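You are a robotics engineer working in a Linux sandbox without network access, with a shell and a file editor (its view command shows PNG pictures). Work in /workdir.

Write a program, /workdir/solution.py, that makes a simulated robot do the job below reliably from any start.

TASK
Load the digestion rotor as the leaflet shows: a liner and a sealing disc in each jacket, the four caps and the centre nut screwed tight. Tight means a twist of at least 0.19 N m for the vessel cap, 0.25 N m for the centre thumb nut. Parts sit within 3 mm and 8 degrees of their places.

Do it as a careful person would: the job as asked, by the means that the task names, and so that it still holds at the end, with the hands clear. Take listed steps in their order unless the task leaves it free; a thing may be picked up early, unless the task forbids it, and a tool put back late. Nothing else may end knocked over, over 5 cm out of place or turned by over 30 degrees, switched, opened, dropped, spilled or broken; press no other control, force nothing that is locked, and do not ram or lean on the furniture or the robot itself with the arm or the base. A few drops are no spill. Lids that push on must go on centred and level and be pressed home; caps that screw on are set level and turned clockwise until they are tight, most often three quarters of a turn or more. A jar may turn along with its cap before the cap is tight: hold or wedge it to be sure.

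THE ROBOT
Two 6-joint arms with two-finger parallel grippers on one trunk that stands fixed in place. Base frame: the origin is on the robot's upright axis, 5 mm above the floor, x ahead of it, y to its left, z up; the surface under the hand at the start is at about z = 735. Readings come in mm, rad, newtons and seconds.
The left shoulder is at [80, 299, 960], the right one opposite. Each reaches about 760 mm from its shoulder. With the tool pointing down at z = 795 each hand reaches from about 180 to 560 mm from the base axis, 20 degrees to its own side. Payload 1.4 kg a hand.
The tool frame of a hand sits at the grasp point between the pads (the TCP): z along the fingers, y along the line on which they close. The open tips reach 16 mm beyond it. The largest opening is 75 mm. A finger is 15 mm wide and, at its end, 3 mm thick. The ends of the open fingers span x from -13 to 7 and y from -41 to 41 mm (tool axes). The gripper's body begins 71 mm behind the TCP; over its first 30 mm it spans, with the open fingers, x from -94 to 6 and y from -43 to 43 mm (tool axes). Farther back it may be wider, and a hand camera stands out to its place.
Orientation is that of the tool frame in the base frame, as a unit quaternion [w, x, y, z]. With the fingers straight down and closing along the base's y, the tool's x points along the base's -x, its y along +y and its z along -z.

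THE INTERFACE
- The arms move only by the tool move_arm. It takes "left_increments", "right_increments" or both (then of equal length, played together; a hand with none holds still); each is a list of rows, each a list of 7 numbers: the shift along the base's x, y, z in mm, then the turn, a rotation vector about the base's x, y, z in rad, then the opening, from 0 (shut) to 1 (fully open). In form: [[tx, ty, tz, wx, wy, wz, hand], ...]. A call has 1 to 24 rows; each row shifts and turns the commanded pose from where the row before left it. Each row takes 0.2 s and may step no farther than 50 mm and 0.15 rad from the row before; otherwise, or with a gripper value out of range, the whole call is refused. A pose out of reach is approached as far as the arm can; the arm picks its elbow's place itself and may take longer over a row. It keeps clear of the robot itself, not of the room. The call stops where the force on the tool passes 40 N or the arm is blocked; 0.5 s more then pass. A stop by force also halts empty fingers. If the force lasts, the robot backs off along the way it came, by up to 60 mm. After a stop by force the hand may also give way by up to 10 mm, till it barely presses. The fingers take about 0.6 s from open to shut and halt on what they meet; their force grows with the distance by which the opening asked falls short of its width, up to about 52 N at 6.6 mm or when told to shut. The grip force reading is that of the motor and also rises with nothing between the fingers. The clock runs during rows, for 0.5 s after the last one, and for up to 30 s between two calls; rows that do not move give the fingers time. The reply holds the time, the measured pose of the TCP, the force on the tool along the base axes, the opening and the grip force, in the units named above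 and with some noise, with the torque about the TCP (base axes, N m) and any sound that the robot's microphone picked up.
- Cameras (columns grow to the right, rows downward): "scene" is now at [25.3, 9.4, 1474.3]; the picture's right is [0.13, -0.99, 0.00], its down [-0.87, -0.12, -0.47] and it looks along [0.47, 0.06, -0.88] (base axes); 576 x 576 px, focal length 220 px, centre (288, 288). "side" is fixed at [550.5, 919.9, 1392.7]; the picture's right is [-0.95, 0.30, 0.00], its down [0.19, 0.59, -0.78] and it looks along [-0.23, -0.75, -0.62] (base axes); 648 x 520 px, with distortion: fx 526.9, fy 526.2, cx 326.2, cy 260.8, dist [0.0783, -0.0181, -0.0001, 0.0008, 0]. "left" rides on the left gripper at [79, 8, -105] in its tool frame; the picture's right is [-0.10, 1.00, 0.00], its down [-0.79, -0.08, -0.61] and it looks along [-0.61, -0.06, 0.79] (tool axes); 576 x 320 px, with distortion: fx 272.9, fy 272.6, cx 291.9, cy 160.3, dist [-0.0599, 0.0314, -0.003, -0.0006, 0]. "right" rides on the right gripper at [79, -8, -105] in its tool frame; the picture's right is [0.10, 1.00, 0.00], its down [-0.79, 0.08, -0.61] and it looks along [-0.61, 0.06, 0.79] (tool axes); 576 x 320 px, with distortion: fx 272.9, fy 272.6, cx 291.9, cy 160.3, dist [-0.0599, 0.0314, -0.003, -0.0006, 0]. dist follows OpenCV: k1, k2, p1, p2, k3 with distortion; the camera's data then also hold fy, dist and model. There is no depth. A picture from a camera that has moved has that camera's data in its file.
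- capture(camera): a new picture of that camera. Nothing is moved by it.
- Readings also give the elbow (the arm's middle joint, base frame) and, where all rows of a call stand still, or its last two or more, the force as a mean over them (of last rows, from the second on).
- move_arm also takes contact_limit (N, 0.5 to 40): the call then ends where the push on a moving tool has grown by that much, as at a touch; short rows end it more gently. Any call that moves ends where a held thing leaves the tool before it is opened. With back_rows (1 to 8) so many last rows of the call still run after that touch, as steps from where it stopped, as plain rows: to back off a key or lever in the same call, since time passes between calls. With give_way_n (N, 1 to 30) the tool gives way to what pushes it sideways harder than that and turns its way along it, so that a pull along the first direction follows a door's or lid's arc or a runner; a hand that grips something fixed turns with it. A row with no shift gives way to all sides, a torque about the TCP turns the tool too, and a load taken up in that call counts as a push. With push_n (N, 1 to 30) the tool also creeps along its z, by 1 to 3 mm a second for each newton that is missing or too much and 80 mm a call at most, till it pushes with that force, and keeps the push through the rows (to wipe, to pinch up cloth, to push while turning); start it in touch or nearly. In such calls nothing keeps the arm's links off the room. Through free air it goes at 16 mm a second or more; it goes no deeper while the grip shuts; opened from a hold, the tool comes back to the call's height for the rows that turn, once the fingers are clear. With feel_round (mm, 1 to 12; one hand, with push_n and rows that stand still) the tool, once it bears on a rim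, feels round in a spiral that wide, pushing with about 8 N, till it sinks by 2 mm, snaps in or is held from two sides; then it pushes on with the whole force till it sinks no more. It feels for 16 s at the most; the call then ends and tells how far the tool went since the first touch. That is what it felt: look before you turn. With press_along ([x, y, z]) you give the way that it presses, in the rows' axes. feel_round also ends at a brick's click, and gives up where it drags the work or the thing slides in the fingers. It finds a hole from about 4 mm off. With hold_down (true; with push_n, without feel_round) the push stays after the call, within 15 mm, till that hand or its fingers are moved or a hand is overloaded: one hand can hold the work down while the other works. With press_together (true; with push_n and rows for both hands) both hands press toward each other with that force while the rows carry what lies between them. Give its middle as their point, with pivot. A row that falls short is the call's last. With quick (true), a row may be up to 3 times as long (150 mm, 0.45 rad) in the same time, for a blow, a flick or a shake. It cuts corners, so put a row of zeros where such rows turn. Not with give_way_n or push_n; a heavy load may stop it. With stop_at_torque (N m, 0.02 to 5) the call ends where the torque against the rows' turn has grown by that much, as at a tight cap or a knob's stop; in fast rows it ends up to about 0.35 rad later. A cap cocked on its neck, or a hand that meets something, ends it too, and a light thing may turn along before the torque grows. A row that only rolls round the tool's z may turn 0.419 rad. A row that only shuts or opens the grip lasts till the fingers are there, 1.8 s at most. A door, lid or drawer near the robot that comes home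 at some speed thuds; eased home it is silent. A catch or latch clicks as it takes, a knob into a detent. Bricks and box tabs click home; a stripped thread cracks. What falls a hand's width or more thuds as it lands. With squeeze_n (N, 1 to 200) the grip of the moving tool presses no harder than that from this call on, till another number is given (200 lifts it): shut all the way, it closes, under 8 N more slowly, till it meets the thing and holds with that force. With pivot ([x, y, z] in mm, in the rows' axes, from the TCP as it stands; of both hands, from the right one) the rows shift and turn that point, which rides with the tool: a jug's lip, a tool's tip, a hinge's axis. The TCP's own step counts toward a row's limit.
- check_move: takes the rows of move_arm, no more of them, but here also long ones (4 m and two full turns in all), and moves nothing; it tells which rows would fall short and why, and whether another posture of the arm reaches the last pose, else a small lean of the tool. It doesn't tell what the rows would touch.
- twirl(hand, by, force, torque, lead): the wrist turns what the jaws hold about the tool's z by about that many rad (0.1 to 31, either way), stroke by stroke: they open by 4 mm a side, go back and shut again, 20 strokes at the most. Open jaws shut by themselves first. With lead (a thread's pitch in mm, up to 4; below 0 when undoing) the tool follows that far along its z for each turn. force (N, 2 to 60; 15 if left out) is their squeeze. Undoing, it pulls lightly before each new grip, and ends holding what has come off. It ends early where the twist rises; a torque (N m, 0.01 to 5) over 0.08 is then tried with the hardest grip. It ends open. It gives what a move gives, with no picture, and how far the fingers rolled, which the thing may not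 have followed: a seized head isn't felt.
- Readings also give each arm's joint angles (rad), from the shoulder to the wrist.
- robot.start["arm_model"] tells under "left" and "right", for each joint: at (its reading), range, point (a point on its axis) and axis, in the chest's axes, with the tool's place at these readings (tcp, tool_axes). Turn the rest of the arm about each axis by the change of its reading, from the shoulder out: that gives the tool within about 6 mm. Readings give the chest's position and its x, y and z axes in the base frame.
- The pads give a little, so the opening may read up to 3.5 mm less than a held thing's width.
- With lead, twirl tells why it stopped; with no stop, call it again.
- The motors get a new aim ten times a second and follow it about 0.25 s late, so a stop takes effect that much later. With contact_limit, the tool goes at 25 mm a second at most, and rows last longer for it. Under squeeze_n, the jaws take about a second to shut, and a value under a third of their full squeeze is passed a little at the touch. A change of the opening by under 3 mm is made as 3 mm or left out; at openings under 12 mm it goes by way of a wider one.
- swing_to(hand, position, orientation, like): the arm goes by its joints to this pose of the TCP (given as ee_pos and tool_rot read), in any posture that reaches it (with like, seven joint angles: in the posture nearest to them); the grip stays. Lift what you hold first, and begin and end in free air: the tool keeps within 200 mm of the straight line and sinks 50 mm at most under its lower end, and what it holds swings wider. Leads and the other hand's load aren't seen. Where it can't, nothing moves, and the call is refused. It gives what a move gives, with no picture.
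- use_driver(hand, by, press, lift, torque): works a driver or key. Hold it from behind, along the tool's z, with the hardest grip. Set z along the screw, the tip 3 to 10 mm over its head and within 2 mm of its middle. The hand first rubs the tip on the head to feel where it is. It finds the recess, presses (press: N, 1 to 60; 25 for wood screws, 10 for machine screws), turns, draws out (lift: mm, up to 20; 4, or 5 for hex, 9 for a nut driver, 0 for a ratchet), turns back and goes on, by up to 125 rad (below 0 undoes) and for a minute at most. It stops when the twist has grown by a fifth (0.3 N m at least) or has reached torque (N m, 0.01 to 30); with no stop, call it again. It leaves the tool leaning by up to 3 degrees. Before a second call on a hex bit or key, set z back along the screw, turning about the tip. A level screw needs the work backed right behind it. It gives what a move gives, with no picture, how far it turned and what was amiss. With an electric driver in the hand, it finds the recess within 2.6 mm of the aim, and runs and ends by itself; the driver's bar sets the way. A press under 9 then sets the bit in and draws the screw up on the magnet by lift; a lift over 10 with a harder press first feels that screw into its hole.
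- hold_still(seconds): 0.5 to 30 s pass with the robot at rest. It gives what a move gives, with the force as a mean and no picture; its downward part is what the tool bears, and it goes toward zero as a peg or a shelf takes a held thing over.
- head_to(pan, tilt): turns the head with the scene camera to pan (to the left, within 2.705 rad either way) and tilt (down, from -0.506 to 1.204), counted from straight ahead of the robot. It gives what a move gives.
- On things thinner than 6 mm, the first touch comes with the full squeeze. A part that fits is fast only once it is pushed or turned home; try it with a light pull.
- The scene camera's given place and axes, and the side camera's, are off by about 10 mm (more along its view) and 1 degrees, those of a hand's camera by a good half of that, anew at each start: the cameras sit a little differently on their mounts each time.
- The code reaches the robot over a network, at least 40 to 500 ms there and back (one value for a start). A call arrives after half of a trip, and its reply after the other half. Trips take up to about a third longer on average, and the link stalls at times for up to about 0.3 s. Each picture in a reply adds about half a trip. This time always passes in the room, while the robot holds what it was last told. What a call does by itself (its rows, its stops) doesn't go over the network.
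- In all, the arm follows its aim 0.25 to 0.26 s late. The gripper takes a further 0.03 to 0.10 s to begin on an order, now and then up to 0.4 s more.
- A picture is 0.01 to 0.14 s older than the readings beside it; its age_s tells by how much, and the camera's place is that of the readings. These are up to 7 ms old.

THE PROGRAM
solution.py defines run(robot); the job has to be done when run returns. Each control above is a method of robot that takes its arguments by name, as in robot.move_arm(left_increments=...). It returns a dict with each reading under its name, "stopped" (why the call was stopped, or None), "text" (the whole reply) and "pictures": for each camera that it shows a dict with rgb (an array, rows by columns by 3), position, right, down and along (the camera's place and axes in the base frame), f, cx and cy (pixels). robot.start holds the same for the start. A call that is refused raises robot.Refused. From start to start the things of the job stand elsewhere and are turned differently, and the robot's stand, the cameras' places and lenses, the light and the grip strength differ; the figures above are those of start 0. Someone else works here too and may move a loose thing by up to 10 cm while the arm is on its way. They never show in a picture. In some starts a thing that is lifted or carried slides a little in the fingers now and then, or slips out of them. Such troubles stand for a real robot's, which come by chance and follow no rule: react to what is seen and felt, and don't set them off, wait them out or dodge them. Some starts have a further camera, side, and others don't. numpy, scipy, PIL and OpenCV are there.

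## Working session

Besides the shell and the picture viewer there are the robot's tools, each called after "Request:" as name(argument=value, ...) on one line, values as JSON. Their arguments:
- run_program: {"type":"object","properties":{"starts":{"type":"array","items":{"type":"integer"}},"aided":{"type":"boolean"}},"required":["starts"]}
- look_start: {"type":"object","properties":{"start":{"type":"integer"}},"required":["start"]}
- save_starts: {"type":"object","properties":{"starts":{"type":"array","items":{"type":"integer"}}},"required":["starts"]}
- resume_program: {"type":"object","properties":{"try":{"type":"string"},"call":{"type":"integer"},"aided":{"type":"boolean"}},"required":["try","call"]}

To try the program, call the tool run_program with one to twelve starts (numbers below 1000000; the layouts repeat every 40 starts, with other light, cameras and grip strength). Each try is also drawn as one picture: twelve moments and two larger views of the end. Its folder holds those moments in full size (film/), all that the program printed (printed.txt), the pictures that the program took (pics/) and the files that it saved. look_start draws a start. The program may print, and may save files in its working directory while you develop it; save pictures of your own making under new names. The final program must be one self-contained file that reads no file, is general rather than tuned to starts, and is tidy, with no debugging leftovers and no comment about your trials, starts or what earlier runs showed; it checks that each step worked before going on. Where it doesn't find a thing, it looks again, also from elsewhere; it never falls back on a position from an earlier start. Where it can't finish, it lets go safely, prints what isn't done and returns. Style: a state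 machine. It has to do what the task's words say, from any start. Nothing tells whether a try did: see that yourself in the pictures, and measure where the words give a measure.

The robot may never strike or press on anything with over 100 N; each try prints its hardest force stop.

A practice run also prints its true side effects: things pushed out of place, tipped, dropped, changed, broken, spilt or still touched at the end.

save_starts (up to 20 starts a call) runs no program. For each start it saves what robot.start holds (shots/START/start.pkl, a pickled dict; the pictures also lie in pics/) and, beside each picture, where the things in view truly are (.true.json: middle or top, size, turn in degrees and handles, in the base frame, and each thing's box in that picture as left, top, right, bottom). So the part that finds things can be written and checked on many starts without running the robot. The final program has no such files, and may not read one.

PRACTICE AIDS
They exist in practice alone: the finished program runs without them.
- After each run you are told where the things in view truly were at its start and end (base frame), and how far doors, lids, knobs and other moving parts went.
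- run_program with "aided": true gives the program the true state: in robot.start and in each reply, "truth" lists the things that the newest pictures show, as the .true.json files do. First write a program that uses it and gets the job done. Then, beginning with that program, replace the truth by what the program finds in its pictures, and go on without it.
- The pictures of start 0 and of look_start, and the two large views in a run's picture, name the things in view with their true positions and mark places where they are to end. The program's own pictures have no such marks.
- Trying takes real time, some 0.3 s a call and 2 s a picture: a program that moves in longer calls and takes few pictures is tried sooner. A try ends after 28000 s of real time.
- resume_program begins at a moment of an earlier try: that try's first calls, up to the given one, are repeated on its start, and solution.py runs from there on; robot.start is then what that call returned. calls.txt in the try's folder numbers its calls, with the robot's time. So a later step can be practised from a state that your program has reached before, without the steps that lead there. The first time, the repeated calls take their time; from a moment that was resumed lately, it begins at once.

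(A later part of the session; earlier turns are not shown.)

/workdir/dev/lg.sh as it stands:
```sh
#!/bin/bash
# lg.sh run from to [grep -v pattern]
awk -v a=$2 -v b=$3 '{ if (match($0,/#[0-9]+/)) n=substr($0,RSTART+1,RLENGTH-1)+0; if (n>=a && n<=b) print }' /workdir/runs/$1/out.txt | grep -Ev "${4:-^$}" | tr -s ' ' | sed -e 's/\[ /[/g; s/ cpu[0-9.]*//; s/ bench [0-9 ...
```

Request:
run_program(starts=[37,45,161,162,163,164,165,166,167,169,170,171], aided=true)

```text
start 37: the program ran to its end; ended at 1617 s after 841 calls; force stops 0; side effects: none; picture: runs/043_start37/film.png
truly, at the start (base frame, mm): pressure jacket middle [314.0, 115.0, 785.0], turned -109.0 degrees; sample liner middle [567.0, 393.0, 781.0], turned 113.0 degrees; sealing disc middle [253.0, -192.0, 754.0], turned -106.0 degrees; pressure jacket middle [288.0, 21.0, 785.0], turned 59.0 degrees; sample liner middle [363.0, 206.0, 781.0], turned -142.0 degrees; sealing disc middle [238.0, 201.0, 754.0], turned 177.0 degrees; pressure jacket middle [241.0, 104.0, 785.0], turned -161.0 degrees; sample liner middle [602.0, 256.0, 781.0], turned -83.0 degrees; sealing disc middle [276.0, -116.0, 754.0], turned -68.0 degrees; pressure jacket middle [363.0, 272.0, 785.0], turned -120.0 degrees; sample liner middle [288.0, 259.0, 781.0], turned -148.0 degrees; sealing disc middle [197.0, -190.0, 754.0], turned 63.0 degrees; rotor shield middle [403.0, -249.0, 757.0], turned 3.0 degrees; vessel cap middle [393.0, -388.0, 764.0], turned 0.0 degrees; vessel cap middle [261.0, -504.0, 764.0], turned -59.0 degrees; vessel cap middle [560.0, -223.0, 764.0], turned 91.0 degrees
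truly, at the end (base frame, mm): pressure jacket middle [383.0, -84.0, 801.0], turned -159.0 degrees; sample liner middle [392.0, -7.0, 815.0], turned 57.0 degrees; sealing disc middle [392.0, -7.0, 851.0], turned 39.0 degrees; pressure jacket middle [460.0, -93.0, 801.0], turned -39.0 degrees; sample liner middle [470.0, -16.0, 815.0], turned 172.0 degrees; sealing disc middle [383.0, -84.0, 851.0], turned 132.0 degrees; pressure jacket middle [470.0, -16.0, 801.0], turned -159.0 degrees; sample liner middle [383.0, -84.0, 815.0], turned -66.0 degrees; sealing disc middle [470.0, -16.0, 851.0], turned -105.0 degrees; pressure jacket middle [392.0, -6.0, 801.0], turned -160.0 degrees; sample liner middle [460.0, -93.0, 815.0], turned -121.0 degrees; sealing disc middle [460.0, -93.0, 851.0], turned -27.0 degrees; rotor shield middle [426.0, -49.0, 882.0], turned -5.0 degrees; vessel cap middle [383.0, -84.0, 850.0], turned 52.0 degrees; vessel cap middle [392.0, -6.0, 849.0], turned 88.0 degrees; vessel cap middle [460.0, -93.0, 849.0], turned 66.0 degrees
t1616 w2421 n841 [4, 4, 4, 4, 1, 1] 5 survey1 search6 choose29 inspec4 approa23 grasp23 carry20 align18 insert18 releas18 check18 recove5 screw5 finish1 report1

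start 45: the program ran to its end; ended at 1432 s after 883 calls; force stops 0; side effects: none; picture: runs/043_start45/film.png
truly, at the start (base frame, mm): pressure jacket middle [292.0, 35.0, 786.0], turned 139.0 degrees; sample liner middle [206.0, 245.0, 782.0], turned -140.0 degrees; sealing disc middle [258.0, -149.0, 755.0], turned -46.0 degrees; pressure jacket middle [379.0, 322.0, 786.0], turned 56.0 degrees; sample liner middle [337.0, 389.0, 782.0], turned 25.0 degrees; sealing disc middle [556.0, 119.0, 755.0], turned 21.0 degrees; pressure jacket middle [407.0, 506.0, 786.0], turned 121.0 degrees; sample liner middle [538.0, 268.0, 782.0], turned -74.0 degrees; sealing disc middle [350.0, -201.0, 755.0], turned -87.0 degrees; pressure jacket middle [517.0, 460.0, 786.0], turned -152.0 degrees; sample liner middle [307.0, 281.0, 782.0], turned 19.0 degrees; sealing disc middle [286.0, 136.0, 755.0], turned 47.0 degrees; rotor shield middle [488.0, -180.0, 758.0], turned 28.0 degrees; vessel cap middle [322.0, -273.0, 765.0], turned 95.0 degrees; vessel cap middle [495.0, -382.0, 765.0], turned 81.0 degrees; vessel cap middle [654.0, -9.0, 765.0], turned 155.0 degrees
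truly, at the end (base frame, mm): pressure jacket middle [473.0, 80.0, 802.0], turned -144.0 degrees; sample liner middle [473.0, 80.0, 816.0], turned -75.0 degrees; sealing disc middle [397.0, 69.0, 852.0], turned -35.0 degrees; pressure jacket middle [406.0, -8.0, 802.0], turned -85.0 degrees; sample liner middle [483.0, 3.0, 816.0], turned -18.0 degrees; sealing disc middle [483.0, 2.0, 852.0], turned 5.0 degrees; pressure jacket middle [396.0, 69.0, 802.0], turned 35.0 degrees; sample liner middle [396.0, 69.0, 816.0], turned -107.0 degrees; sealing disc middle [406.0, -8.0, 852.0], turned -68.0 degrees; pressure jacket middle [483.0, 3.0, 802.0], turned 156.0 degrees; sample liner middle [406.0, -8.0, 816.0], turned -67.0 degrees; sealing disc middle [473.0, 80.0, 852.0], turned 103.0 degrees; rotor shield middle [439.0, 36.0, 882.0], turned 10.0 degrees; vessel cap middle [406.0, -8.0, 850.0], turned 122.0 degrees; vessel cap middle [483.0, 3.0, 850.0], turned 96.0 degrees; vessel cap middle [396.0, 69.0, 850.0], turned 157.0 degrees
t1432 w2346 n883 [4, 4, 4, 4, 1, 1] 5 survey1 search6 choose29 inspec4 approa23 grasp23 carry22 align18 insert18 releas18 check18 screw5 recove5 finish1 report1

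start 161: the program ran to its end; ended at 1695 s after 945 calls; force stops 0; side effects: none; picture: runs/043_start161/film.png
truly, at the start (base frame, mm): pressure jacket middle [275.0, 287.0, 787.0], turned -121.0 degrees; sample liner middle [421.0, 180.0, 783.0], turned 42.0 degrees; sealing disc middle [308.0, 71.0, 756.0], turned -61.0 degrees; pressure jacket middle [318.0, 359.0, 787.0], turned -164.0 degrees; sample liner middle [390.0, 69.0, 783.0], turned 135.0 degrees; sealing disc middle [601.0, -15.0, 756.0], turned -131.0 degrees; pressure jacket middle [343.0, 191.0, 787.0], turned -50.0 degrees; sample liner middle [528.0, 417.0, 783.0], turned -86.0 degrees; sealing disc middle [293.0, -212.0, 756.0], turned 98.0 degrees; pressure jacket middle [642.0, 273.0, 787.0], turned -99.0 degrees; sample liner middle [327.0, 12.0, 783.0], turned -3.0 degrees; sealing disc middle [227.0, -207.0, 756.0], turned 107.0 degrees; rotor shield middle [681.0, -283.0, 759.0], turned -50.0 degrees; vessel cap middle [362.0, -268.0, 766.0], turned -27.0 degrees; vessel cap middle [559.0, -471.0, 766.0], turned 76.0 degrees; vessel cap middle [244.0, -432.0, 766.0], turned -93.0 degrees
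truly, at the end (base frame, mm): pressure jacket middle [494.0, -115.0, 803.0], turned -98.0 degrees; sample liner middle [494.0, -115.0, 817.0], turned 80.0 degrees; sealing disc middle [503.0, -37.0, 853.0], turned -111.0 degrees; pressure jacket middle [502.0, -38.0, 803.0], turned -38.0 degrees; sample liner middle [417.0, -107.0, 817.0], turned 123.0 degrees; sealing disc middle [494.0, -116.0, 853.0], turned -144.0 degrees; pressure jacket middle [425.0, -29.0, 803.0], turned -99.0 degrees; sample liner middle [425.0, -29.0, 817.0], turned -152.0 degrees; sealing disc middle [417.0, -107.0, 853.0], turned 78.0 degrees; pressure jacket middle [416.0, -106.0, 803.0], turned -97.0 degrees; sample liner middle [503.0, -37.0, 817.0], turned -29.0 degrees; sealing disc middle [425.0, -29.0, 853.0], turned -2.0 degrees; rotor shield middle [460.0, -71.0, 884.0], turned -51.0 degrees; vessel cap middle [425.0, -29.0, 851.0], turned -26.0 degrees; vessel cap middle [416.0, -106.0, 851.0], turned 128.0 degrees; vessel cap middle [494.0, -115.0, 851.0], turned -35.0 degrees
t1695 w2551 n945 [4, 4, 4, 4, 1, 1] 5 survey1 search7 choose33 inspec4 approa26 grasp26 carry23 align18 insert18 releas18 check18 recove6 screw5 set_do2 finish1 report1

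start 162: the program ran to its end; ended at 1595 s after 1016 calls; force stops 0; side effects: none; picture: runs/043_start162/film.png
truly, at the start (base frame, mm): pressure jacket middle [280.0, 105.0, 774.0], turned 10.0 degrees; sample liner middle [342.0, 86.0, 770.0], turned -16.0 degrees; sealing disc middle [352.0, 174.0, 743.0], turned 106.0 degrees; pressure jacket middle [403.0, 100.0, 774.0], turned -176.0 degrees; sample liner middle [489.0, 213.0, 770.0], turned 8.0 degrees; sealing disc middle [359.0, -18.0, 743.0], turned -66.0 degrees; pressure jacket middle [410.0, 297.0, 774.0], turned 84.0 degrees; sample liner middle [432.0, 390.0, 770.0], turned -87.0 degrees; sealing disc middle [301.0, -265.0, 743.0], turned -26.0 degrees; pressure jacket middle [702.0, 322.0, 774.0], turned -46.0 degrees; sample liner middle [646.0, -77.0, 770.0], turned -111.0 degrees; sealing disc middle [321.0, -348.0, 743.0], turned -84.0 degrees; rotor shield middle [566.0, -275.0, 746.0], turned -18.0 degrees; vessel cap middle [310.0, -106.0, 753.0], turned 176.0 degrees; vessel cap middle [600.0, -470.0, 753.0], turned 6.0 degrees; vessel cap middle [400.0, -425.0, 753.0], turned 113.0 degrees
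truly, at the end (base frame, mm): pressure jacket middle [440.0, -104.0, 790.0], turned 20.0 degrees; sample liner middle [440.0, -104.0, 804.0], turned -41.0 degrees; sealing disc middle [440.0, -104.0, 840.0], turned 74.0 degrees; pressure jacket middle [451.0, -27.0, 790.0], turned 140.0 degrees; sample liner middle [528.0, -38.0, 804.0], turned -40.0 degrees; sealing disc middle [528.0, -38.0, 840.0], turned -104.0 degrees; pressure jacket middle [517.0, -115.0, 790.0], turned -39.0 degrees; sample liner middle [451.0, -26.0, 804.0], turned -152.0 degrees; sealing disc middle [451.0, -26.0, 840.0], turned 29.0 degrees; pressure jacket middle [528.0, -37.0, 790.0], turned -159.0 degrees; sample liner middle [517.0, -114.0, 804.0], turned -67.0 degrees; sealing disc middle [518.0, -114.0, 840.0], turned -93.0 degrees; rotor shield middle [484.0, -70.0, 870.0], turned -29.0 degrees; vessel cap middle [528.0, -37.0, 838.0], turned 155.0 degrees; vessel cap middle [451.0, -27.0, 838.0], turned -113.0 degrees; vessel cap middle [440.0, -104.0, 838.0], turned 163.0 degrees
t1595 w2492 n1016 [4, 4, 4, 4, 1, 1] 5 survey1 search9 choose40 inspec3 approa31 grasp30 carry25 align18 insert18 releas18 check18 set_do5 recove7 screw5 finish1 report1

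start 163: the program ran to its end; ended at 1410 s after 879 calls; force stops 0; side effects: none; picture: runs/043_start163/film.png
truly, at the start (base frame, mm): pressure jacket middle [383.0, 478.0, 788.0], turned -60.0 degrees; sample liner middle [584.0, 286.0, 784.0], turned 92.0 degrees; sealing disc middle [237.0, 412.0, 757.0], turned 82.0 degrees; pressure jacket middle [438.0, 280.0, 788.0], turned 20.0 degrees; sample liner middle [291.0, 330.0, 784.0], turned -148.0 degrees; sealing disc middle [295.0, 85.0, 757.0], turned -42.0 degrees; pressure jacket middle [333.0, 409.0, 788.0], turned -82.0 degrees; sample liner middle [378.0, 593.0, 784.0], turned 75.0 degrees; sealing disc middle [365.0, -26.0, 757.0], turned -130.0 degrees; pressure jacket middle [371.0, 270.0, 788.0], turned -114.0 degrees; sample liner middle [415.0, 363.0, 784.0], turned 126.0 degrees; sealing disc middle [336.0, 175.0, 757.0], turned -165.0 degrees; rotor shield middle [509.0, -54.0, 760.0], turned -86.0 degrees; vessel cap middle [712.0, 10.0, 767.0], turned 148.0 degrees; vessel cap middle [717.0, -153.0, 767.0], turned 43.0 degrees; vessel cap middle [641.0, -271.0, 767.0], turned 124.0 degrees
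truly, at the end (base frame, mm): pressure jacket middle [518.0, 181.0, 804.0], turned -87.0 degrees; sample liner middle [447.0, 97.0, 818.0], turned 127.0 degrees; sealing disc middle [447.0, 97.0, 854.0], turned -90.0 degrees; pressure jacket middle [441.0, 175.0, 804.0], turned -28.0 degrees; sample liner middle [518.0, 181.0, 818.0], turned -142.0 degrees; sealing disc middle [518.0, 182.0, 854.0], turned 30.0 degrees; pressure jacket middle [525.0, 103.0, 804.0], turned -148.0 degrees; sample liner middle [524.0, 103.0, 818.0], turned 4.0 degrees; sealing disc middle [524.0, 102.0, 854.0], turned -112.0 degrees; pressure jacket middle [447.0, 97.0, 804.0], turned -87.0 degrees; sample liner middle [441.0, 175.0, 818.0], turned 68.0 degrees; sealing disc middle [441.0, 175.0, 854.0], turned -174.0 degrees; rotor shield middle [482.0, 140.0, 884.0], turned -48.0 degrees; vessel cap middle [518.0, 181.0, 852.0], turned -159.0 degrees; vessel cap middle [525.0, 103.0, 852.0], turned 108.0 degrees; vessel cap middle [441.0, 175.0, 852.0], turned 155.0 degrees
t1410 w2281 n879 [4, 4, 4, 4, 1, 1] 5 survey1 search7 choose32 inspec4 approa25 grasp25 carry24 align19 insert19 releas18 check18 recove6 screw5 set_do1 finish1 report1

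start 164: the program ran to its end; ended at 2082 s after 1074 calls; force stops 0; side effects: none; picture: runs/043_start164/film.png
truly, at the start (base frame, mm): pressure jacket middle [303.0, 433.0, 772.0], turned 6.0 degrees; sample liner middle [522.0, 442.0, 768.0], turned -99.0 degrees; sealing disc middle [458.0, 168.0, 741.0], turned -117.0 degrees; pressure jacket middle [416.0, 413.0, 772.0], turned 76.0 degrees; sample liner middle [342.0, 265.0, 768.0], turned -74.0 degrees; sealing disc middle [399.0, 226.0, 741.0], turned 78.0 degrees; pressure jacket middle [273.0, 238.0, 772.0], turned -72.0 degrees; sample liner middle [299.0, 334.0, 768.0], turned -150.0 degrees; sealing disc middle [385.0, -189.0, 741.0], turned 31.0 degrees; pressure jacket middle [619.0, 225.0, 772.0], turned -70.0 degrees; sample liner middle [609.0, 63.0, 768.0], turned -89.0 degrees; sealing disc middle [267.0, -294.0, 741.0], turned -2.0 degrees; rotor shield middle [513.0, -255.0, 744.0], turned -173.0 degrees; vessel cap middle [539.0, -409.0, 751.0], turned -165.0 degrees; vessel cap middle [300.0, -162.0, 751.0], turned -166.0 degrees; vessel cap middle [428.0, -457.0, 751.0], turned -91.0 degrees
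truly, at the end (base frame, mm): pressure jacket middle [416.0, 46.0, 788.0], turned -101.0 degrees; sample liner middle [416.0, 46.0, 802.0], turned -170.0 degrees; sealing disc middle [481.0, -43.0, 838.0], turned -142.0 degrees; pressure jacket middle [482.0, -42.0, 788.0], turned -159.0 degrees; sample liner middle [404.0, -31.0, 802.0], turned -48.0 degrees; sealing disc middle [415.0, 46.0, 838.0], turned 42.0 degrees; pressure jacket middle [405.0, -31.0, 788.0], turned -101.0 degrees; sample liner middle [493.0, 35.0, 802.0], turned 174.0 degrees; sealing disc middle [405.0, -31.0, 838.0], turned 44.0 degrees; pressure jacket middle [493.0, 35.0, 788.0], turned -160.0 degrees; sample liner middle [482.0, -43.0, 802.0], turned -80.0 degrees; sealing disc middle [492.0, 36.0, 838.0], turned -22.0 degrees; rotor shield middle [449.0, 3.0, 868.0], turned -105.0 degrees; vessel cap middle [482.0, -42.0, 836.0], turned 68.0 degrees; vessel cap middle [416.0, 46.0, 836.0], turned -140.0 degrees; vessel cap middle [493.0, 35.0, 836.0], turned -11.0 degrees
t2082 w2876 n1074 [4, 4, 4, 4, 1, 1] 5 survey1 search9 choose43 inspec5 approa34 grasp33 carry25 align19 insert19 releas18 check18 recove8 set_do7 screw5 finish1 report1

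start 165: the program ran to its end; ended at 3176 s after 1405 calls; force stops 0; side effects: none; picture: runs/043_start165/film.png
truly, at the start (base frame, mm): pressure jacket middle [292.0, 35.0, 788.0], turned 139.0 degrees; sample liner middle [206.0, 245.0, 784.0], turned -140.0 degrees; sealing disc middle [258.0, -149.0, 757.0], turned -46.0 degrees; pressure jacket middle [379.0, 322.0, 788.0], turned 56.0 degrees; sample liner middle [337.0, 388.0, 784.0], turned 25.0 degrees; sealing disc middle [556.0, 119.0, 757.0], turned 21.0 degrees; pressure jacket middle [407.0, 506.0, 788.0], turned 121.0 degrees; sample liner middle [539.0, 268.0, 784.0], turned -74.0 degrees; sealing disc middle [350.0, -201.0, 757.0], turned -87.0 degrees; pressure jacket middle [517.0, 460.0, 788.0], turned -152.0 degrees; sample liner middle [307.0, 280.0, 784.0], turned 19.0 degrees; sealing disc middle [286.0, 136.0, 757.0], turned 47.0 degrees; rotor shield middle [488.0, -180.0, 760.0], turned 28.0 degrees; vessel cap middle [321.0, -273.0, 767.0], turned 95.0 degrees; vessel cap middle [495.0, -382.0, 767.0], turned 81.0 degrees; vessel cap middle [654.0, -10.0, 767.0], turned 155.0 degrees
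truly, at the end (base frame, mm): pressure jacket middle [473.0, 80.0, 804.0], turned -144.0 degrees; sample liner middle [473.0, 80.0, 818.0], turned -56.0 degrees; sealing disc middle [396.0, 69.0, 854.0], turned -4.0 degrees; pressure jacket middle [407.0, -8.0, 804.0], turned -24.0 degrees; sample liner middle [396.0, 69.0, 818.0], turned -22.0 degrees; sealing disc middle [484.0, 2.0, 854.0], turned -3.0 degrees; pressure jacket middle [396.0, 69.0, 804.0], turned 36.0 degrees; sample liner middle [484.0, 3.0, 818.0], turned -100.0 degrees; sealing disc middle [406.0, -7.0, 854.0], turned -63.0 degrees; pressure jacket middle [484.0, 3.0, 804.0], turned 156.0 degrees; sample liner middle [406.0, -8.0, 818.0], turned -69.0 degrees; sealing disc middle [473.0, 80.0, 854.0], turned 116.0 degrees; rotor shield middle [440.0, 36.0, 885.0], turned 19.0 degrees; vessel cap middle [396.0, 69.0, 852.0], turned -161.0 degrees; vessel cap middle [407.0, -8.0, 852.0], turned 122.0 degrees; vessel cap middle [473.0, 80.0, 852.0], turned -111.0 degrees
t3176 w4599 n1405 [4, 4, 4, 4, 1, 1] 5 survey1 search34 choose102 inspec4 approa53 grasp30 carry24 align18 insert18 releas18 check18 recove7 screw5 drag15 set_do5 finish1 report1

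start 166: the program ran to its end; ended at 2538 s after 1299 calls; force stops 0; side effects: none; picture: runs/043_start166/film.png
truly, at the start (base frame, mm): pressure jacket middle [318.0, 331.0, 780.0], turned -42.0 degrees; sample liner middle [459.0, 244.0, 776.0], turned -148.0 degrees; sealing disc middle [323.0, 172.0, 749.0], turned -5.0 degrees; pressure jacket middle [415.0, 316.0, 780.0], turned 105.0 degrees; sample liner middle [312.0, 417.0, 776.0], turned 177.0 degrees; sealing disc middle [311.0, -37.0, 749.0], turned -32.0 degrees; pressure jacket middle [605.0, 125.0, 780.0], turned 139.0 degrees; sample liner middle [617.0, 209.0, 776.0], turned 118.0 degrees; sealing disc middle [304.0, 269.0, 749.0], turned 101.0 degrees; pressure jacket middle [491.0, 328.0, 780.0], turned -24.0 degrees; sample liner middle [242.0, 152.0, 776.0], turned -177.0 degrees; sealing disc middle [284.0, 27.0, 749.0], turned 62.0 degrees; rotor shield middle [535.0, -362.0, 752.0], turned 85.0 degrees; vessel cap middle [367.0, -312.0, 759.0], turned 35.0 degrees; vessel cap middle [357.0, -560.0, 759.0], turned 83.0 degrees; vessel cap middle [627.0, -88.0, 759.0], turned -63.0 degrees
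truly, at the end (base frame, mm): pressure jacket middle [481.0, -13.0, 796.0], turned -40.0 degrees; sample liner middle [481.0, -13.0, 810.0], turned 154.0 degrees; sealing disc middle [481.0, -13.0, 846.0], turned -40.0 degrees; pressure jacket middle [404.0, -3.0, 796.0], turned 22.0 degrees; sample liner middle [404.0, -4.0, 810.0], turned 99.0 degrees; sealing disc middle [471.0, -91.0, 846.0], turned -32.0 degrees; pressure jacket middle [471.0, -90.0, 796.0], turned 23.0 degrees; sample liner middle [471.0, -91.0, 810.0], turned 21.0 degrees; sealing disc middle [404.0, -4.0, 846.0], turned 94.0 degrees; pressure jacket middle [394.0, -81.0, 796.0], turned -39.0 degrees; sample liner middle [394.0, -81.0, 810.0], turned 142.0 degrees; sealing disc middle [393.0, -81.0, 846.0], turned 37.0 degrees; rotor shield middle [535.0, -362.0, 752.0], turned 85.0 degrees; vessel cap middle [394.0, -81.0, 845.0], turned 75.0 degrees; vessel cap middle [481.0, -13.0, 845.0], turned -111.0 degrees; vessel cap middle [871.0, -7.0, 759.0], turned -84.0 degrees
t2538 w2725 n1299 [4, 4, 4, 3, 0, 0] 3 survey1 search7 choose28 inspec4 approa21 grasp21 carry17 align15 insert15 releas15 check15 set_do4 screw3 recove2 finish1 report1

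start 167: the program ran to its end; ended at 2078 s after 1151 calls; force stops 0; side effects: none; picture: runs/043_start167/film.png
truly, at the start (base frame, mm): pressure jacket middle [576.0, 156.0, 772.0], turned 18.0 degrees; sample liner middle [318.0, 425.0, 768.0], turned -161.0 degrees; sealing disc middle [243.0, 116.0, 741.0], turned -165.0 degrees; pressure jacket middle [272.0, -12.0, 772.0], turned 31.0 degrees; sample liner middle [555.0, 356.0, 768.0], turned -145.0 degrees; sealing disc middle [293.0, 338.0, 741.0], turned 131.0 degrees; pressure jacket middle [408.0, 449.0, 772.0], turned 116.0 degrees; sample liner middle [553.0, 12.0, 768.0], turned -41.0 degrees; sealing disc middle [230.0, -174.0, 741.0], turned 5.0 degrees; pressure jacket middle [227.0, 255.0, 772.0], turned -122.0 degrees; sample liner middle [408.0, 149.0, 768.0], turned -108.0 degrees; sealing disc middle [312.0, 119.0, 741.0], turned -145.0 degrees; rotor shield middle [359.0, -287.0, 744.0], turned 105.0 degrees; vessel cap middle [451.0, -459.0, 751.0], turned -66.0 degrees; vessel cap middle [351.0, -509.0, 751.0], turned 14.0 degrees; vessel cap middle [616.0, -76.0, 751.0], turned 117.0 degrees
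truly, at the end (base frame, mm): pressure jacket middle [384.0, -42.0, 788.0], turned 92.0 degrees; sample liner middle [462.0, -38.0, 802.0], turned 139.0 degrees; sealing disc middle [462.0, -38.0, 838.0], turned -116.0 degrees; pressure jacket middle [462.0, -38.0, 788.0], turned 31.0 degrees; sample liner middle [384.0, -42.0, 802.0], turned -113.0 degrees; sealing disc middle [458.0, 40.0, 838.0], turned 71.0 degrees; pressure jacket middle [380.0, 36.0, 788.0], turned 33.0 degrees; sample liner middle [458.0, 40.0, 802.0], turned 11.0 degrees; sealing disc middle [384.0, -43.0, 838.0], turned -53.0 degrees; pressure jacket middle [458.0, 40.0, 788.0], turned -149.0 degrees; sample liner middle [380.0, 36.0, 802.0], turned -123.0 degrees; sealing disc middle [380.0, 36.0, 838.0], turned -138.0 degrees; rotor shield middle [359.0, -287.0, 744.0], turned 105.0 degrees; vessel cap middle [384.0, -42.0, 836.0], turned 0.0 degrees; vessel cap middle [458.0, 40.0, 836.0], turned 95.0 degrees; vessel cap middle [853.0, 33.0, 756.0], turned 150.0 degrees
t2078 w2502 n1151 [4, 4, 4, 3, 0, 0] 3 survey1 search8 choose26 inspec4 approa18 grasp18 carry17 align15 insert15 releas15 check15 recove4 screw3 finish1 report1

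start 169: the program ran to its end; ended at 2631 s after 1313 calls; force stops 0; side effects: none; picture: runs/043_start169/film.png
truly, at the start (base frame, mm): pressure jacket middle [268.0, -118.0, 785.0], turned 82.0 degrees; sample liner middle [427.0, 164.0, 781.0], turned -45.0 degrees; sealing disc middle [272.0, 146.0, 754.0], turned 133.0 degrees; pressure jacket middle [246.0, 313.0, 785.0], turned -81.0 degrees; sample liner middle [593.0, 450.0, 781.0], turned 72.0 degrees; sealing disc middle [259.0, -197.0, 754.0], turned -72.0 degrees; pressure jacket middle [390.0, 363.0, 785.0], turned -159.0 degrees; sample liner middle [578.0, 152.0, 781.0], turned -77.0 degrees; sealing disc middle [195.0, -20.0, 754.0], turned -103.0 degrees; pressure jacket middle [583.0, 358.0, 785.0], turned -144.0 degrees; sample liner middle [338.0, 185.0, 781.0], turned -2.0 degrees; sealing disc middle [270.0, -261.0, 754.0], turned 120.0 degrees; rotor shield middle [630.0, -178.0, 757.0], turned 98.0 degrees; vessel cap middle [381.0, -171.0, 764.0], turned -71.0 degrees; vessel cap middle [474.0, -408.0, 764.0], turned -71.0 degrees; vessel cap middle [560.0, -28.0, 764.0], turned 160.0 degrees
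truly, at the end (base frame, mm): pressure jacket middle [374.0, -20.0, 801.0], turned 84.0 degrees; sample liner middle [379.0, 58.0, 815.0], turned -71.0 degrees; sealing disc middle [451.0, -26.0, 851.0], turned 158.0 degrees; pressure jacket middle [452.0, -26.0, 801.0], turned -156.0 degrees; sample liner middle [374.0, -20.0, 815.0], turned 76.0 degrees; sealing disc middle [379.0, 57.0, 851.0], turned -38.0 degrees; pressure jacket middle [380.0, 58.0, 801.0], turned 143.0 degrees; sample liner middle [457.0, 52.0, 815.0], turned -42.0 degrees; sealing disc middle [457.0, 52.0, 851.0], turned -152.0 degrees; pressure jacket middle [457.0, 52.0, 801.0], turned -157.0 degrees; sample liner middle [451.0, -26.0, 815.0], turned -15.0 degrees; sealing disc middle [374.0, -20.0, 851.0], turned 97.0 degrees; rotor shield middle [415.0, 16.0, 881.0], turned 9.0 degrees; vessel cap middle [374.0, -20.0, 849.0], turned -51.0 degrees; vessel cap middle [457.0, 52.0, 849.0], turned 3.0 degrees; vessel cap middle [452.0, -26.0, 849.0], turned 128.0 degrees
t2631 w3459 n1313 [4, 4, 4, 4, 1, 1] 5 survey1 search13 choose49 inspec4 approa33 grasp28 carry23 align18 insert18 releas18 check18 set_do4 screw5 recove6 drag3 finish1 report1

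start 170: the program ran to its end; ended at 1605 s after 950 calls; force stops 0; side effects: none; picture: runs/043_start170/film.png
truly, at the start (base frame, mm): pressure jacket middle [581.0, 488.0, 784.0], turned 159.0 degrees; sample liner middle [633.0, 301.0, 780.0], turned -140.0 degrees; sealing disc middle [235.0, -53.0, 753.0], turned -88.0 degrees; pressure jacket middle [501.0, 395.0, 784.0], turned 123.0 degrees; sample liner middle [620.0, 180.0, 780.0], turned -157.0 degrees; sealing disc middle [256.0, 20.0, 753.0], turned 94.0 degrees; pressure jacket middle [303.0, 396.0, 784.0], turned 122.0 degrees; sample liner middle [430.0, 289.0, 780.0], turned 62.0 degrees; sealing disc middle [263.0, 123.0, 753.0], turned 170.0 degrees; pressure jacket middle [559.0, 48.0, 784.0], turned 65.0 degrees; sample liner middle [442.0, 462.0, 780.0], turned -33.0 degrees; sealing disc middle [218.0, -157.0, 753.0], turned 139.0 degrees; rotor shield middle [364.0, -150.0, 756.0], turned -2.0 degrees; vessel cap middle [239.0, -365.0, 763.0], turned 5.0 degrees; vessel cap middle [505.0, -356.0, 763.0], turned -146.0 degrees; vessel cap middle [569.0, -88.0, 763.0], turned -66.0 degrees
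truly, at the end (base frame, mm): pressure jacket middle [473.0, 74.0, 800.0], turned -167.0 degrees; sample liner middle [378.0, 18.0, 814.0], turned -129.0 degrees; sealing disc middle [398.0, 93.0, 850.0], turned -33.0 degrees; pressure jacket middle [398.0, 94.0, 800.0], turned 73.0 degrees; sample liner middle [473.0, 74.0, 814.0], turned 171.0 degrees; sealing disc middle [453.0, -2.0, 850.0], turned 137.0 degrees; pressure jacket middle [453.0, -2.0, 800.0], turned 75.0 degrees; sample liner middle [398.0, 93.0, 814.0], turned 18.0 degrees; sealing disc middle [378.0, 18.0, 850.0], turned 134.0 degrees; pressure jacket middle [378.0, 18.0, 800.0], turned 133.0 degrees; sample liner middle [453.0, -2.0, 814.0], turned -113.0 degrees; sealing disc middle [473.0, 74.0, 850.0], turned 180.0 degrees; rotor shield middle [426.0, 46.0, 880.0], turned 29.0 degrees; vessel cap middle [453.0, -2.0, 848.0], turned 86.0 degrees; vessel cap middle [473.0, 74.0, 848.0], turned -90.0 degrees; vessel cap middle [398.0, 94.0, 848.0], turned 93.0 degrees
t1605 w2546 n950 [4, 4, 4, 4, 1, 1] 5 survey1 search7 choose36 inspec4 approa29 grasp27 carry23 align18 insert18 releas18 check18 screw5 recove5 set_do4 finish1 report1

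start 171: the program ran to its end; ended at 2312 s after 1332 calls; force stops 0; side effects: none; picture: runs/043_start171/film.png
truly, at the start (base frame, mm): pressure jacket middle [365.0, 91.0, 772.0], turned -17.0 degrees; sample liner middle [470.0, 210.0, 768.0], turned -67.0 degrees; sealing disc middle [468.0, 146.0, 741.0], turned 36.0 degrees; pressure jacket middle [568.0, 305.0, 772.0], turned 162.0 degrees; sample liner middle [730.0, 55.0, 768.0], turned -112.0 degrees; sealing disc middle [753.0, 197.0, 741.0], turned -103.0 degrees; pressure jacket middle [544.0, 118.0, 772.0], turned 151.0 degrees; sample liner middle [577.0, 403.0, 768.0], turned 6.0 degrees; sealing disc middle [336.0, -169.0, 741.0], turned -173.0 degrees; pressure jacket middle [473.0, 366.0, 772.0], turned 96.0 degrees; sample liner middle [541.0, 235.0, 768.0], turned -9.0 degrees; sealing disc middle [478.0, 280.0, 741.0], turned 24.0 degrees; rotor shield middle [497.0, -235.0, 744.0], turned -111.0 degrees; vessel cap middle [655.0, -285.0, 751.0], turned 48.0 degrees; vessel cap middle [541.0, -523.0, 751.0], turned -177.0 degrees; vessel cap middle [740.0, -210.0, 751.0], turned -18.0 degrees
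truly, at the end (base frame, mm): pressure jacket middle [543.0, 23.0, 788.0], turned -42.0 degrees; sample liner middle [606.0, -68.0, 802.0], turned -100.0 degrees; sealing disc middle [606.0, -68.0, 838.0], turned 26.0 degrees; pressure jacket middle [529.0, -54.0, 788.0], turned 138.0 degrees; sample liner middle [620.0, 8.0, 802.0], turned -142.0 degrees; sealing disc middle [619.0, 8.0, 838.0], turned -151.0 degrees; pressure jacket middle [606.0, -68.0, 788.0], turned 139.0 degrees; sample liner middle [543.0, 22.0, 802.0], turned -58.0 degrees; sealing disc middle [529.0, -54.0, 838.0], turned -171.0 degrees; pressure jacket middle [620.0, 9.0, 788.0], turned 18.0 degrees; sample liner middle [529.0, -54.0, 802.0], turned -45.0 degrees; sealing disc middle [543.0, 22.0, 838.0], turned -16.0 degrees; rotor shield middle [575.0, -22.0, 868.0], turned -125.0 degrees; vessel cap middle [543.0, 23.0, 836.0], turned 36.0 degrees; vessel cap middle [529.0, -54.0, 836.0], turned -118.0 degrees; vessel cap middle [606.0, -68.0, 836.0], turned 59.0 degrees
t2312 w3245 n1332 [4, 4, 4, 4, 1, 1] 5 survey1 search11 choose48 inspec6 approa37 grasp36 carry22 align18 insert18 releas18 check18 recove9 set_do9 screw5 finish1 report1
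```

```bash
cd /workdir && python dev/sm.py '043*16[5679]*' | cut -c1-2500
```

```text
043_start165  SEARCH14 J J J SEARCH100 J L L L L211:gcair(T z-1.9 l0.5) D D D297: SEARCH303 D D C346:g <TESTDROP the held thing cap>[REC355] SEARCH358 C363:gcairS(18.99) C434:gcairS(18.74) C525:gc <TESTDROP the held thing cap>[REC534] SEARCH537 C542:gcairS(18.78) C610:gc <TESTDROP the held thing cap>[REC623] SEARCH626 drag C646:(FLIP) drag drag C677:g[down] C693:g[down] C709:gcairS(18.87) S794:gc <TESTDROP the held thing shield>[REC802] SEARCH805 S808:gc <TESTDROP the held thing shield>[REC816] SEARCH819 S N844:gc <TESTDROP the held thing centre nut>[REC853] SEARCH856 N861:gc <TESTDROP the held thing centre nut>[REC868] SEARCH871 N884:g[down] SEARCH899 N916: SEARCH919 N924: SEARCH927 N932: SEARCH935 drag drag N963: SEARCH968 drag drag N994: SEARCH997 drag drag N1023: SEARCH1028 drag N1045: SEARCH1050 drag drag N1077: SEARCH1082 drag drag drag N1119: N1129:g[down] SEARCH1143 N1148: SEARCH1153 N1158: SEARCH1161 N1166: SEARCH1169 N1174: SEARCH1177 N1182: SEARCH1185 N1190: SEARCH1193 N1198: SEARCH1201 N1206: SEARCH1209 N1214: SEARCH1217 N1222: SEARCH1225 N1230: SEARCH1233 SEARCH1238 N1257: SEARCH1262 N1274:g[down] SEARCH1288 N1293:gcairS(38.27) finish
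043_start166  SEARCH13 J J J J99:g[down] J L L L L217:g[down] L D D D D C347:gcairS(18.98) C417:gcairS(18.84) C479:gc <TESTDROP the held thing cap>[REC488] SEARCH491 C496:gc <TESTDROP the held thing cap>[REC503] SEARCH506 C646:g[down] C662:g[down] C678:gcairS(18.77) SEARCH761 SEARCH890 SEARCH1048 SEARCH1178 finish <Not done: 1 x cap not in place, 1 x shield not in place, 1 x centre nut not in place>
043_start167  SEARCH14 J J J J L L L L D D D D C300:g <TESTDROP the held thing cap>[REC306] SEARCH309 C314:gcairS(18.82) C381:gc <TESTDROP the held thing cap>[REC389] SEARCH392 C397:gcairS(18.82) C503:gcairS(18.82) C601:gc <TESTDROP the held thing cap>[REC609] SEARCH612 SEARCH636 SEARCH764 SEARCH892 <stopped in row 11 (left hand): the arm was blocked; the command>[REC1013] SEARCH1016 finish <Not done: 1 x cap not in place, 1 x shield not in place, 1 x centre nut not in place>
043_start169  SEARCH14 J J J SEARCH167 J L L SEARCH244 L L D D D D363: D368: SEARCH371 D426:g[down] D C470:gcairS(18.94)(T z-1.8 l0.4) C532:gc <TESTDROP the held thing cap>[REC539] SEARCH542 C547:gcairS(18.75) C645:gc <TESTDROP the held thing cap>[REC654] SEARCH657 C662:gcairS(18.80) C736:gcairS(18.81) S846:gc <TESTDROP the held thing shield>[REC853] SEARCH856 S859:g <TESTDROP the held thing shield>[REC866] SEARCH869 S N901:gc <TESTDROP the held thing centre nut>[REC909] SEARCH912(FLIP) drag drag drag N992: SEARCH995 N1005: SEARCH1011 N1094: SEARCH1104 N1130:g[down] N1148:g[down] N1166:g[down] N1183:gc <TESTDROP the held thing centre nut>[REC1193] SEARCH1196 N1203:gcairS(38.03) finish
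```

```bash
cd /workdir && dev/lg.sh 043_start167 1005 1020 | cut -c1-260; dev/lg.sh 043_start165 868 965 '^     #' | cut -c1-230
```

```text
 #1005 move r n10 t1751 p [394.8 -421.2 874.2] e [-2.4 2.2 -0.9] [0 -4 7 3 6 -7] F [1 -2 2] Tz 0.04 gap 75.0
 #1006 look right rotor [413.2 2.7] -1.514
 found missing ['cap']
 #1007 move r n11 t1754 p [141.2 -538.4 886.2] e [0.5 -1. -0.4] [2 1 0 -5 -2 2] F [2 -4 0] Tz 0.04 gap 75.0
 #1008 look right rotor [413.2 2.7] -1.514
 found missing ['cap']
 #1009 move r n24 t1760 p [544.8 -534. 1085.9] e [-9.6 4.3 192.2] [-2 -366 6 -7 5 -1] F [-12 5 -7] Tz -0.02 gap 75.0
 #1010 move r n7 t1762 p [557.1 -538.5 897.1] e [2.8 -0.2 3.4] [1 -8 6 -16 3 2] F [-10 3 0] Tz -0.01 gap 75.0
 #1011 look right rotor [413.2 2.7] -1.514
 found missing ['cap']
 #1012 move r n15 t1767 p [229.3 -514.4 1058. ] e [-0.4 -0.8 -0.7] [2 2 0 -1 -9 -2] F [3 -2 2] Tz -0.01 gap 75.0
 #1013 move l n12 t1769 p [144.8 543.6 893.2] e [18.1 11.3 28.3] [-79 -146 1 -30 23 -22] F [1 1 0] Tz -0.03 gap 75.0
 | the left forearm leant on something, up to 18 N
 | stops so far: 1
 | stopped in row 11 (left hand): the arm was blocked; the commanded pose is now the measured one
A move did not go through: stopped in row 11 (left hand): the arm was blocked; the commanded pose is now the measured one
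== #1013 t1769 w2279 recover cap 8 [816.4 31.3 24.4] right cost 0.3 tilt 0.60 yaw 0.00 
 #1014 move l n2 t1770 p [144.9 543.6 893.3] e [0.2 -0. 0.1] [0 0 0 0 -2 0] F [1 0 0] Tz -0.03 gap 75.0
 | stops so far: 1
 #1015 move l n4 t1772 p [144.8 543.4 921.9] e [-0.4 0.1 -1.7] [1 -1 6 -8 1 0] F [0 0 -2] Tz 0.02 gap 75.0
 | stops so far: 1
== #1015 t1772 w2280 choose
 #1016 look scene rotor [413.6 3. ] -1.513 r91 s98 j90 j91 j89 j89 n99
== #1016 t1772 w2281 search cap 8 [816.5 31.4 24.4] right cost 0.3 tilt 0.60 yaw 0.00 
 #1017 move l n10 t1775 p [230. 512. 1060.9] e [0.4 -1.7 2.3] [1 15 -25 28 -9 7] F [2 3 2] Tz -0.02 gap 75.0
 | stops so far: 1
 #1018 look scene rotor [413.5 3. ] -1.513 r91 s98 j90 j91 j89 j88 n99
 found cap[863. 39. 24.] s0.86 lean90 missing []
 #1019 look scene rotor [413.5 3. ] -1.513 r91 s98 j89 j91 j89 j89 n99
 found cap[862. 40. 24.] s0.88 lean90 missing []
 #1020 look scene rotor [413.5 3. ] -1.513 r91 s98 j90 j91 j89 j89 n99
 found cap[862. 40. 24.] s0.87 lean90 missing []
 | heard: thud
A move did not go through: TESTDROP the held thing centre nut
== #868 t1400 w2137 recover centre nut 17 [495.1 -114.3 884.3] right cost 0.0 tilt 0.40 yaw 0.79 
== #870 t1403 w2139 choose
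 #871 look scene rotor [446.4 38.8] -1.436 r79 s85 j56 j63
== #871 t1403 w2140 search centre nut 17 [495.1 -114.3 884.3] right cost 0.0 tilt 0.40 yaw 0.79 
 #873 look scene rotor [446.4 38.8] -1.437 r79 s86 j56 j62
 found centre nut[360. -123. -0.] s1.00 lean0 missing []
 #875 look right rotor [446.6 38.9] -1.427 r87 j84 j87 !n[360. -123.]
 found centre nut[343. -136. 19.] s0.80 lean90 missing []
 #877 look right rotor [446.6 39.1] -1.435 r86 j84 j96 !n[343. -136.]
 found centre nut[353. -144. 19.] s0.81 lean90 missing []
 #879 look right rotor [446.9 38.9] -1.434 r90 j80 j90 n52
 found centre nut[365. -122. 22.] s0.99 lean180 missing []
 #881 look right rotor [447. 38.8] -1.434 r85 n99
 found missing []
 #883 look scene rotor [446.6 38.7] -1.435 r80 s85 j57 j62 n100
 found missing []
== #883 t1425 w2161 choose
 #884 look scene rotor [446.6 38.8] -1.436 r79 s85 j57 j63 n100
== #884 t1425 w2187 approach centre nut 17 [362.7 -123.2 769.6] right cost 13.6 tilt 0.79 yaw 0.52 [310. -195. 747.2]
 #886 look right rotor [446.6 38.9] -1.435 r84 j76 j79 n97
== #886 t1439 w2194 grasp centre nut 17 [363.7 -122. 769.9] right cost 13.6 tilt 0.79 yaw 0.52 [310. -195. 747.2]
 #888 look right rotor [446.7 38.7] -1.435 r91 j94 n84
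== #892 t1446 w2201 set_down centre nut 17 [363.9 -122.2 809.7] right cost 13.6 tilt 0.79 yaw 0.52 [310. -195. 747.2]
 | the right forearm leant on something, up to 13 N
 #894 look right rotor [446.7 38.7] -1.435 n90
 held [2.7 0.1 1.2] lean 102.8 sup 0.90
 | the right forearm leant on something, up to 31 N
 | hardest press of base, trunk or arm so far: 31 N
 | the right forearm leant on something, up to 30 N
 | hardest press of base, trunk or arm so far: 31 N
 | the right forearm leant on something, up to 6 N
 | hardest press of base, trunk or arm so far: 31 N
 #898 look right rotor [446.7 38.7] -1.435 !n[315. -181.] GONE n
== #898 t1456 w2219 choose
 #899 look scene rotor [446.9 38.9] -1.434 r80 s82 j62
== #899 t1456 w2220 search centre nut 17 [315.4 -181.3 19. ] right cost 13.6 tilt 0.79 yaw 0.52 [310. -195. 747.2]
 | hardest press of base, trunk or arm so far: 31 N
 #901 look scene rotor [446.9 39.1] -1.435 r80 s85 j58 j59
 found centre nut[340. -80. -0.] s1.00 lean0 missing []
 | hardest press of base, trunk or arm so far: 31 N
 #903 look right rotor [446.9 39.2] -1.435 r86 j79 j92 j85 !n[340. -80.]
 found centre nut[325. -94. 19.] s0.79 lean90 missing []
 | hardest press of base, trunk or arm so far: 31 N
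 #905 look right rotor [446.8 39.1] -1.440 r87 j79 j83 j99 !n[325. -94.]
 found centre nut[336. -102. 19.] s0.82 lean90 missing []
 | hardest press of base, trunk or arm so far: 31 N
 #907 look right rotor [446.9 39.2] -1.435 r85 j81 j91 j81 !n[336. -102.]
 found missing ['centre nut']
 | hardest press of base, trunk or arm so far: 31 N
 #909 look scene rotor [446.9 39.3] -1.435 r79 s84 j59 j60
 found centre nut[184. -467. 19.] s0.97 lean90 missing []
 | hardest press of base, trunk or arm so far: 31 N
 #911 look right rotor [446.9 39.3] -1.435 !n[184. -467.] GONE n
 found missing ['centre nut']
 | hardest press of base, trunk or arm so far: 31 N
 #913 look scene rotor [446.9 39.2] -1.435 r80 s85 j59 j64
 found centre nut[325. -71. 19.] s0.96 lean90 missing []
 | hardest press of base, trunk or arm so far: 31 N
 #915 look right rotor [446.7 38.7] -1.430 r81 s95 j62 n76
 found missing []
== #915 t1492 w2250 choose
 #916 look scene rotor [446.6 38.9] -1.429 r96 s94
== #916 t1492 w2257 approach centre nut 17 [323. -69.1 766.2] right cost 4.8 tilt -0.69 yaw -0.53 [310. 150. 747.4]
 | hardest press of base, trunk or arm so far: 31 N
 #918 look right rotor [446.6 38.1] -1.435 r74 j58 !n[323. -69.]
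 found missing ['centre nut']
== #918 t1502 w2265 choose
 #919 look scene rotor [446.7 38.6] -1.435 r78 s85 j59 j62
== #919 t1502 w2267 search centre nut 17 [322.9 -69.1 18.9] right cost 4.8 tilt -0.69 yaw -0.53 [310. 150. 747.4]
 | hardest press of base, trunk or arm so far: 31 N
 #921 look scene rotor [446.8 39. ] -1.436 r79 s84 j59 j60
 found centre nut[323. -75. 19.] s0.96 lean90 missing []
 | hardest press of base, trunk or arm so far: 31 N
 #923 look right rotor [447.2 39.1] -1.434 r83 s79 j86 j81 n77
 found missing []
== #923 t1514 w2275 choose
 #924 look scene rotor [446.9 38.9] -1.433 r80 s81 j68
== #924 t1514 w2283 approach centre nut 17 [321. -74.2 766.3] right cost 17.1 tilt -0.59 yaw -0.28 [310. 150. 747.4]
 | hardest press of base, trunk or arm so far: 31 N
 #926 look right rotor [446.6 38.6] -1.434 r78 j76 j60 !n[321. -74.]
 found missing ['centre nut']
== #926 t1525 w2294 choose
 #927 look scene rotor [446.7 38.9] -1.434 r79 s85 j60 j63
== #927 t1525 w2296 search centre nut 17 [320.9 -74.2 18.9] right cost 17.1 tilt -0.59 yaw -0.28 [310. 150. 747.4]
 | hardest press of base, trunk or arm so far: 31 N
 #929 look scene rotor [446.8 39. ] -1.434 r79 s85 j59 j59
 found centre nut[323. -75. 19.] s0.96 lean90 missing []
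 | hardest press of base, trunk or arm so far: 31 N
 #931 look right rotor [447.2 39.1] -1.433 r85 s81 j84 j81 n77
 found missing []
== #931 t1538 w2304 choose
 #932 look scene rotor [446.9 39. ] -1.432 r79 s80 j68
== #932 t1538 w2310 approach centre nut 17 [321. -74.3 766.4] right cost 24.1 tilt -0.59 yaw -0.28 [310. 150. 747.5]
 | hardest press of base, trunk or arm so far: 31 N
 #934 look right rotor [446.9 38.4] -1.433 r78 j78 j62 !n[321. -74.]
 found missing ['centre nut']
== #934 t1548 w2317 choose
 #935 look scene rotor [446.8 38.8] -1.433 r79 s84 j61 j62
== #935 t1548 w2319 search centre nut 17 [320.9 -74.3 18.9] right cost 24.1 tilt -0.59 yaw -0.28 [310. 150. 747.5]
 | hardest press of base, trunk or arm so far: 31 N
 #937 look scene rotor [446.8 39. ] -1.434 r79 s84 j60 j58
 found centre nut[323. -75. 19.] s0.96 lean90 missing []
 | hardest press of base, trunk or arm so far: 31 N
 #939 look right rotor [447.1 39.1] -1.431 r87 s81 j91 j83 n77
 found missing []
== #939 t1560 w2326 choose
 #940 look scene rotor [446.8 39. ] -1.431 r81 s82
== #940 t1560 w2356 drag centre nut 17 [321. -74.3 766.4] left cost 25.1 tilt 0.10 yaw -1.06 [332.5 -17.6 785.4]
 | hardest press of base, trunk or arm so far: 31 N
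 | hardest press of base, trunk or arm so far: 31 N
 | hardest press of base, trunk or arm so far: 31 N
 #944 look left rotor [446.6 39. ] -1.433 j78 !n[321. -74.]
 | hardest press of base, trunk or arm so far: 31 N
 | hardest press of base, trunk or arm so far: 31 N
 | hardest press of base, trunk or arm so far: 31 N
 | hardest press of base, trunk or arm so far: 31 N
 #949 look left rotor [446.6 39. ] -1.433 !n[321. -68.]
 | hardest press of base, trunk or arm so far: 31 N
 #951 look left rotor [447.2 39.9] -1.443 r80 j74 !n[321. -68.]
== #951 t1608 w2382 choose
 #952 look scene rotor [446.6 39.7] -1.442 r82 s82
== #952 t1608 w2418 drag centre nut 17 [320.9 -68.2 766.4] left cost 29.1 tilt 0.10 yaw -1.08 [332.4 -11.6 785.4]
 | hardest press of base, trunk or arm so far: 31 N
 #954 look left rotor [446.1 39.1] -1.449 r91 j87 !n[321. -68.]
 | hardest press of base, trunk or arm so far: 31 N
 | hardest press of base, trunk or arm so far: 31 N
 | hardest press of base, trunk or arm so far: 31 N
 | hardest press of base, trunk or arm so far: 31 N
 | hardest press of base, trunk or arm so far: 31 N
 #960 look left rotor [446.2 39.2] -1.448 j79 !n[321. -62.]
 | hardest press of base, trunk or arm so far: 31 N
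 #962 look left rotor [445.5 38.3] -1.447 r78 j73 !n[321. -62.]
== #962 t1647 w2440 choose
 #963 look scene rotor [445.9 38.5] -1.447 r82 s82
== #963 t1647 w2475 approach centre nut 17 [320.9 -62.2 766.5] right cost 32.4 tilt -0.59 yaw -0.28 [310. 150. 747.5]
 | hardest press of base, trunk or arm so far: 31 N
 | hardest press of base, trunk or arm so far: 31 N
```

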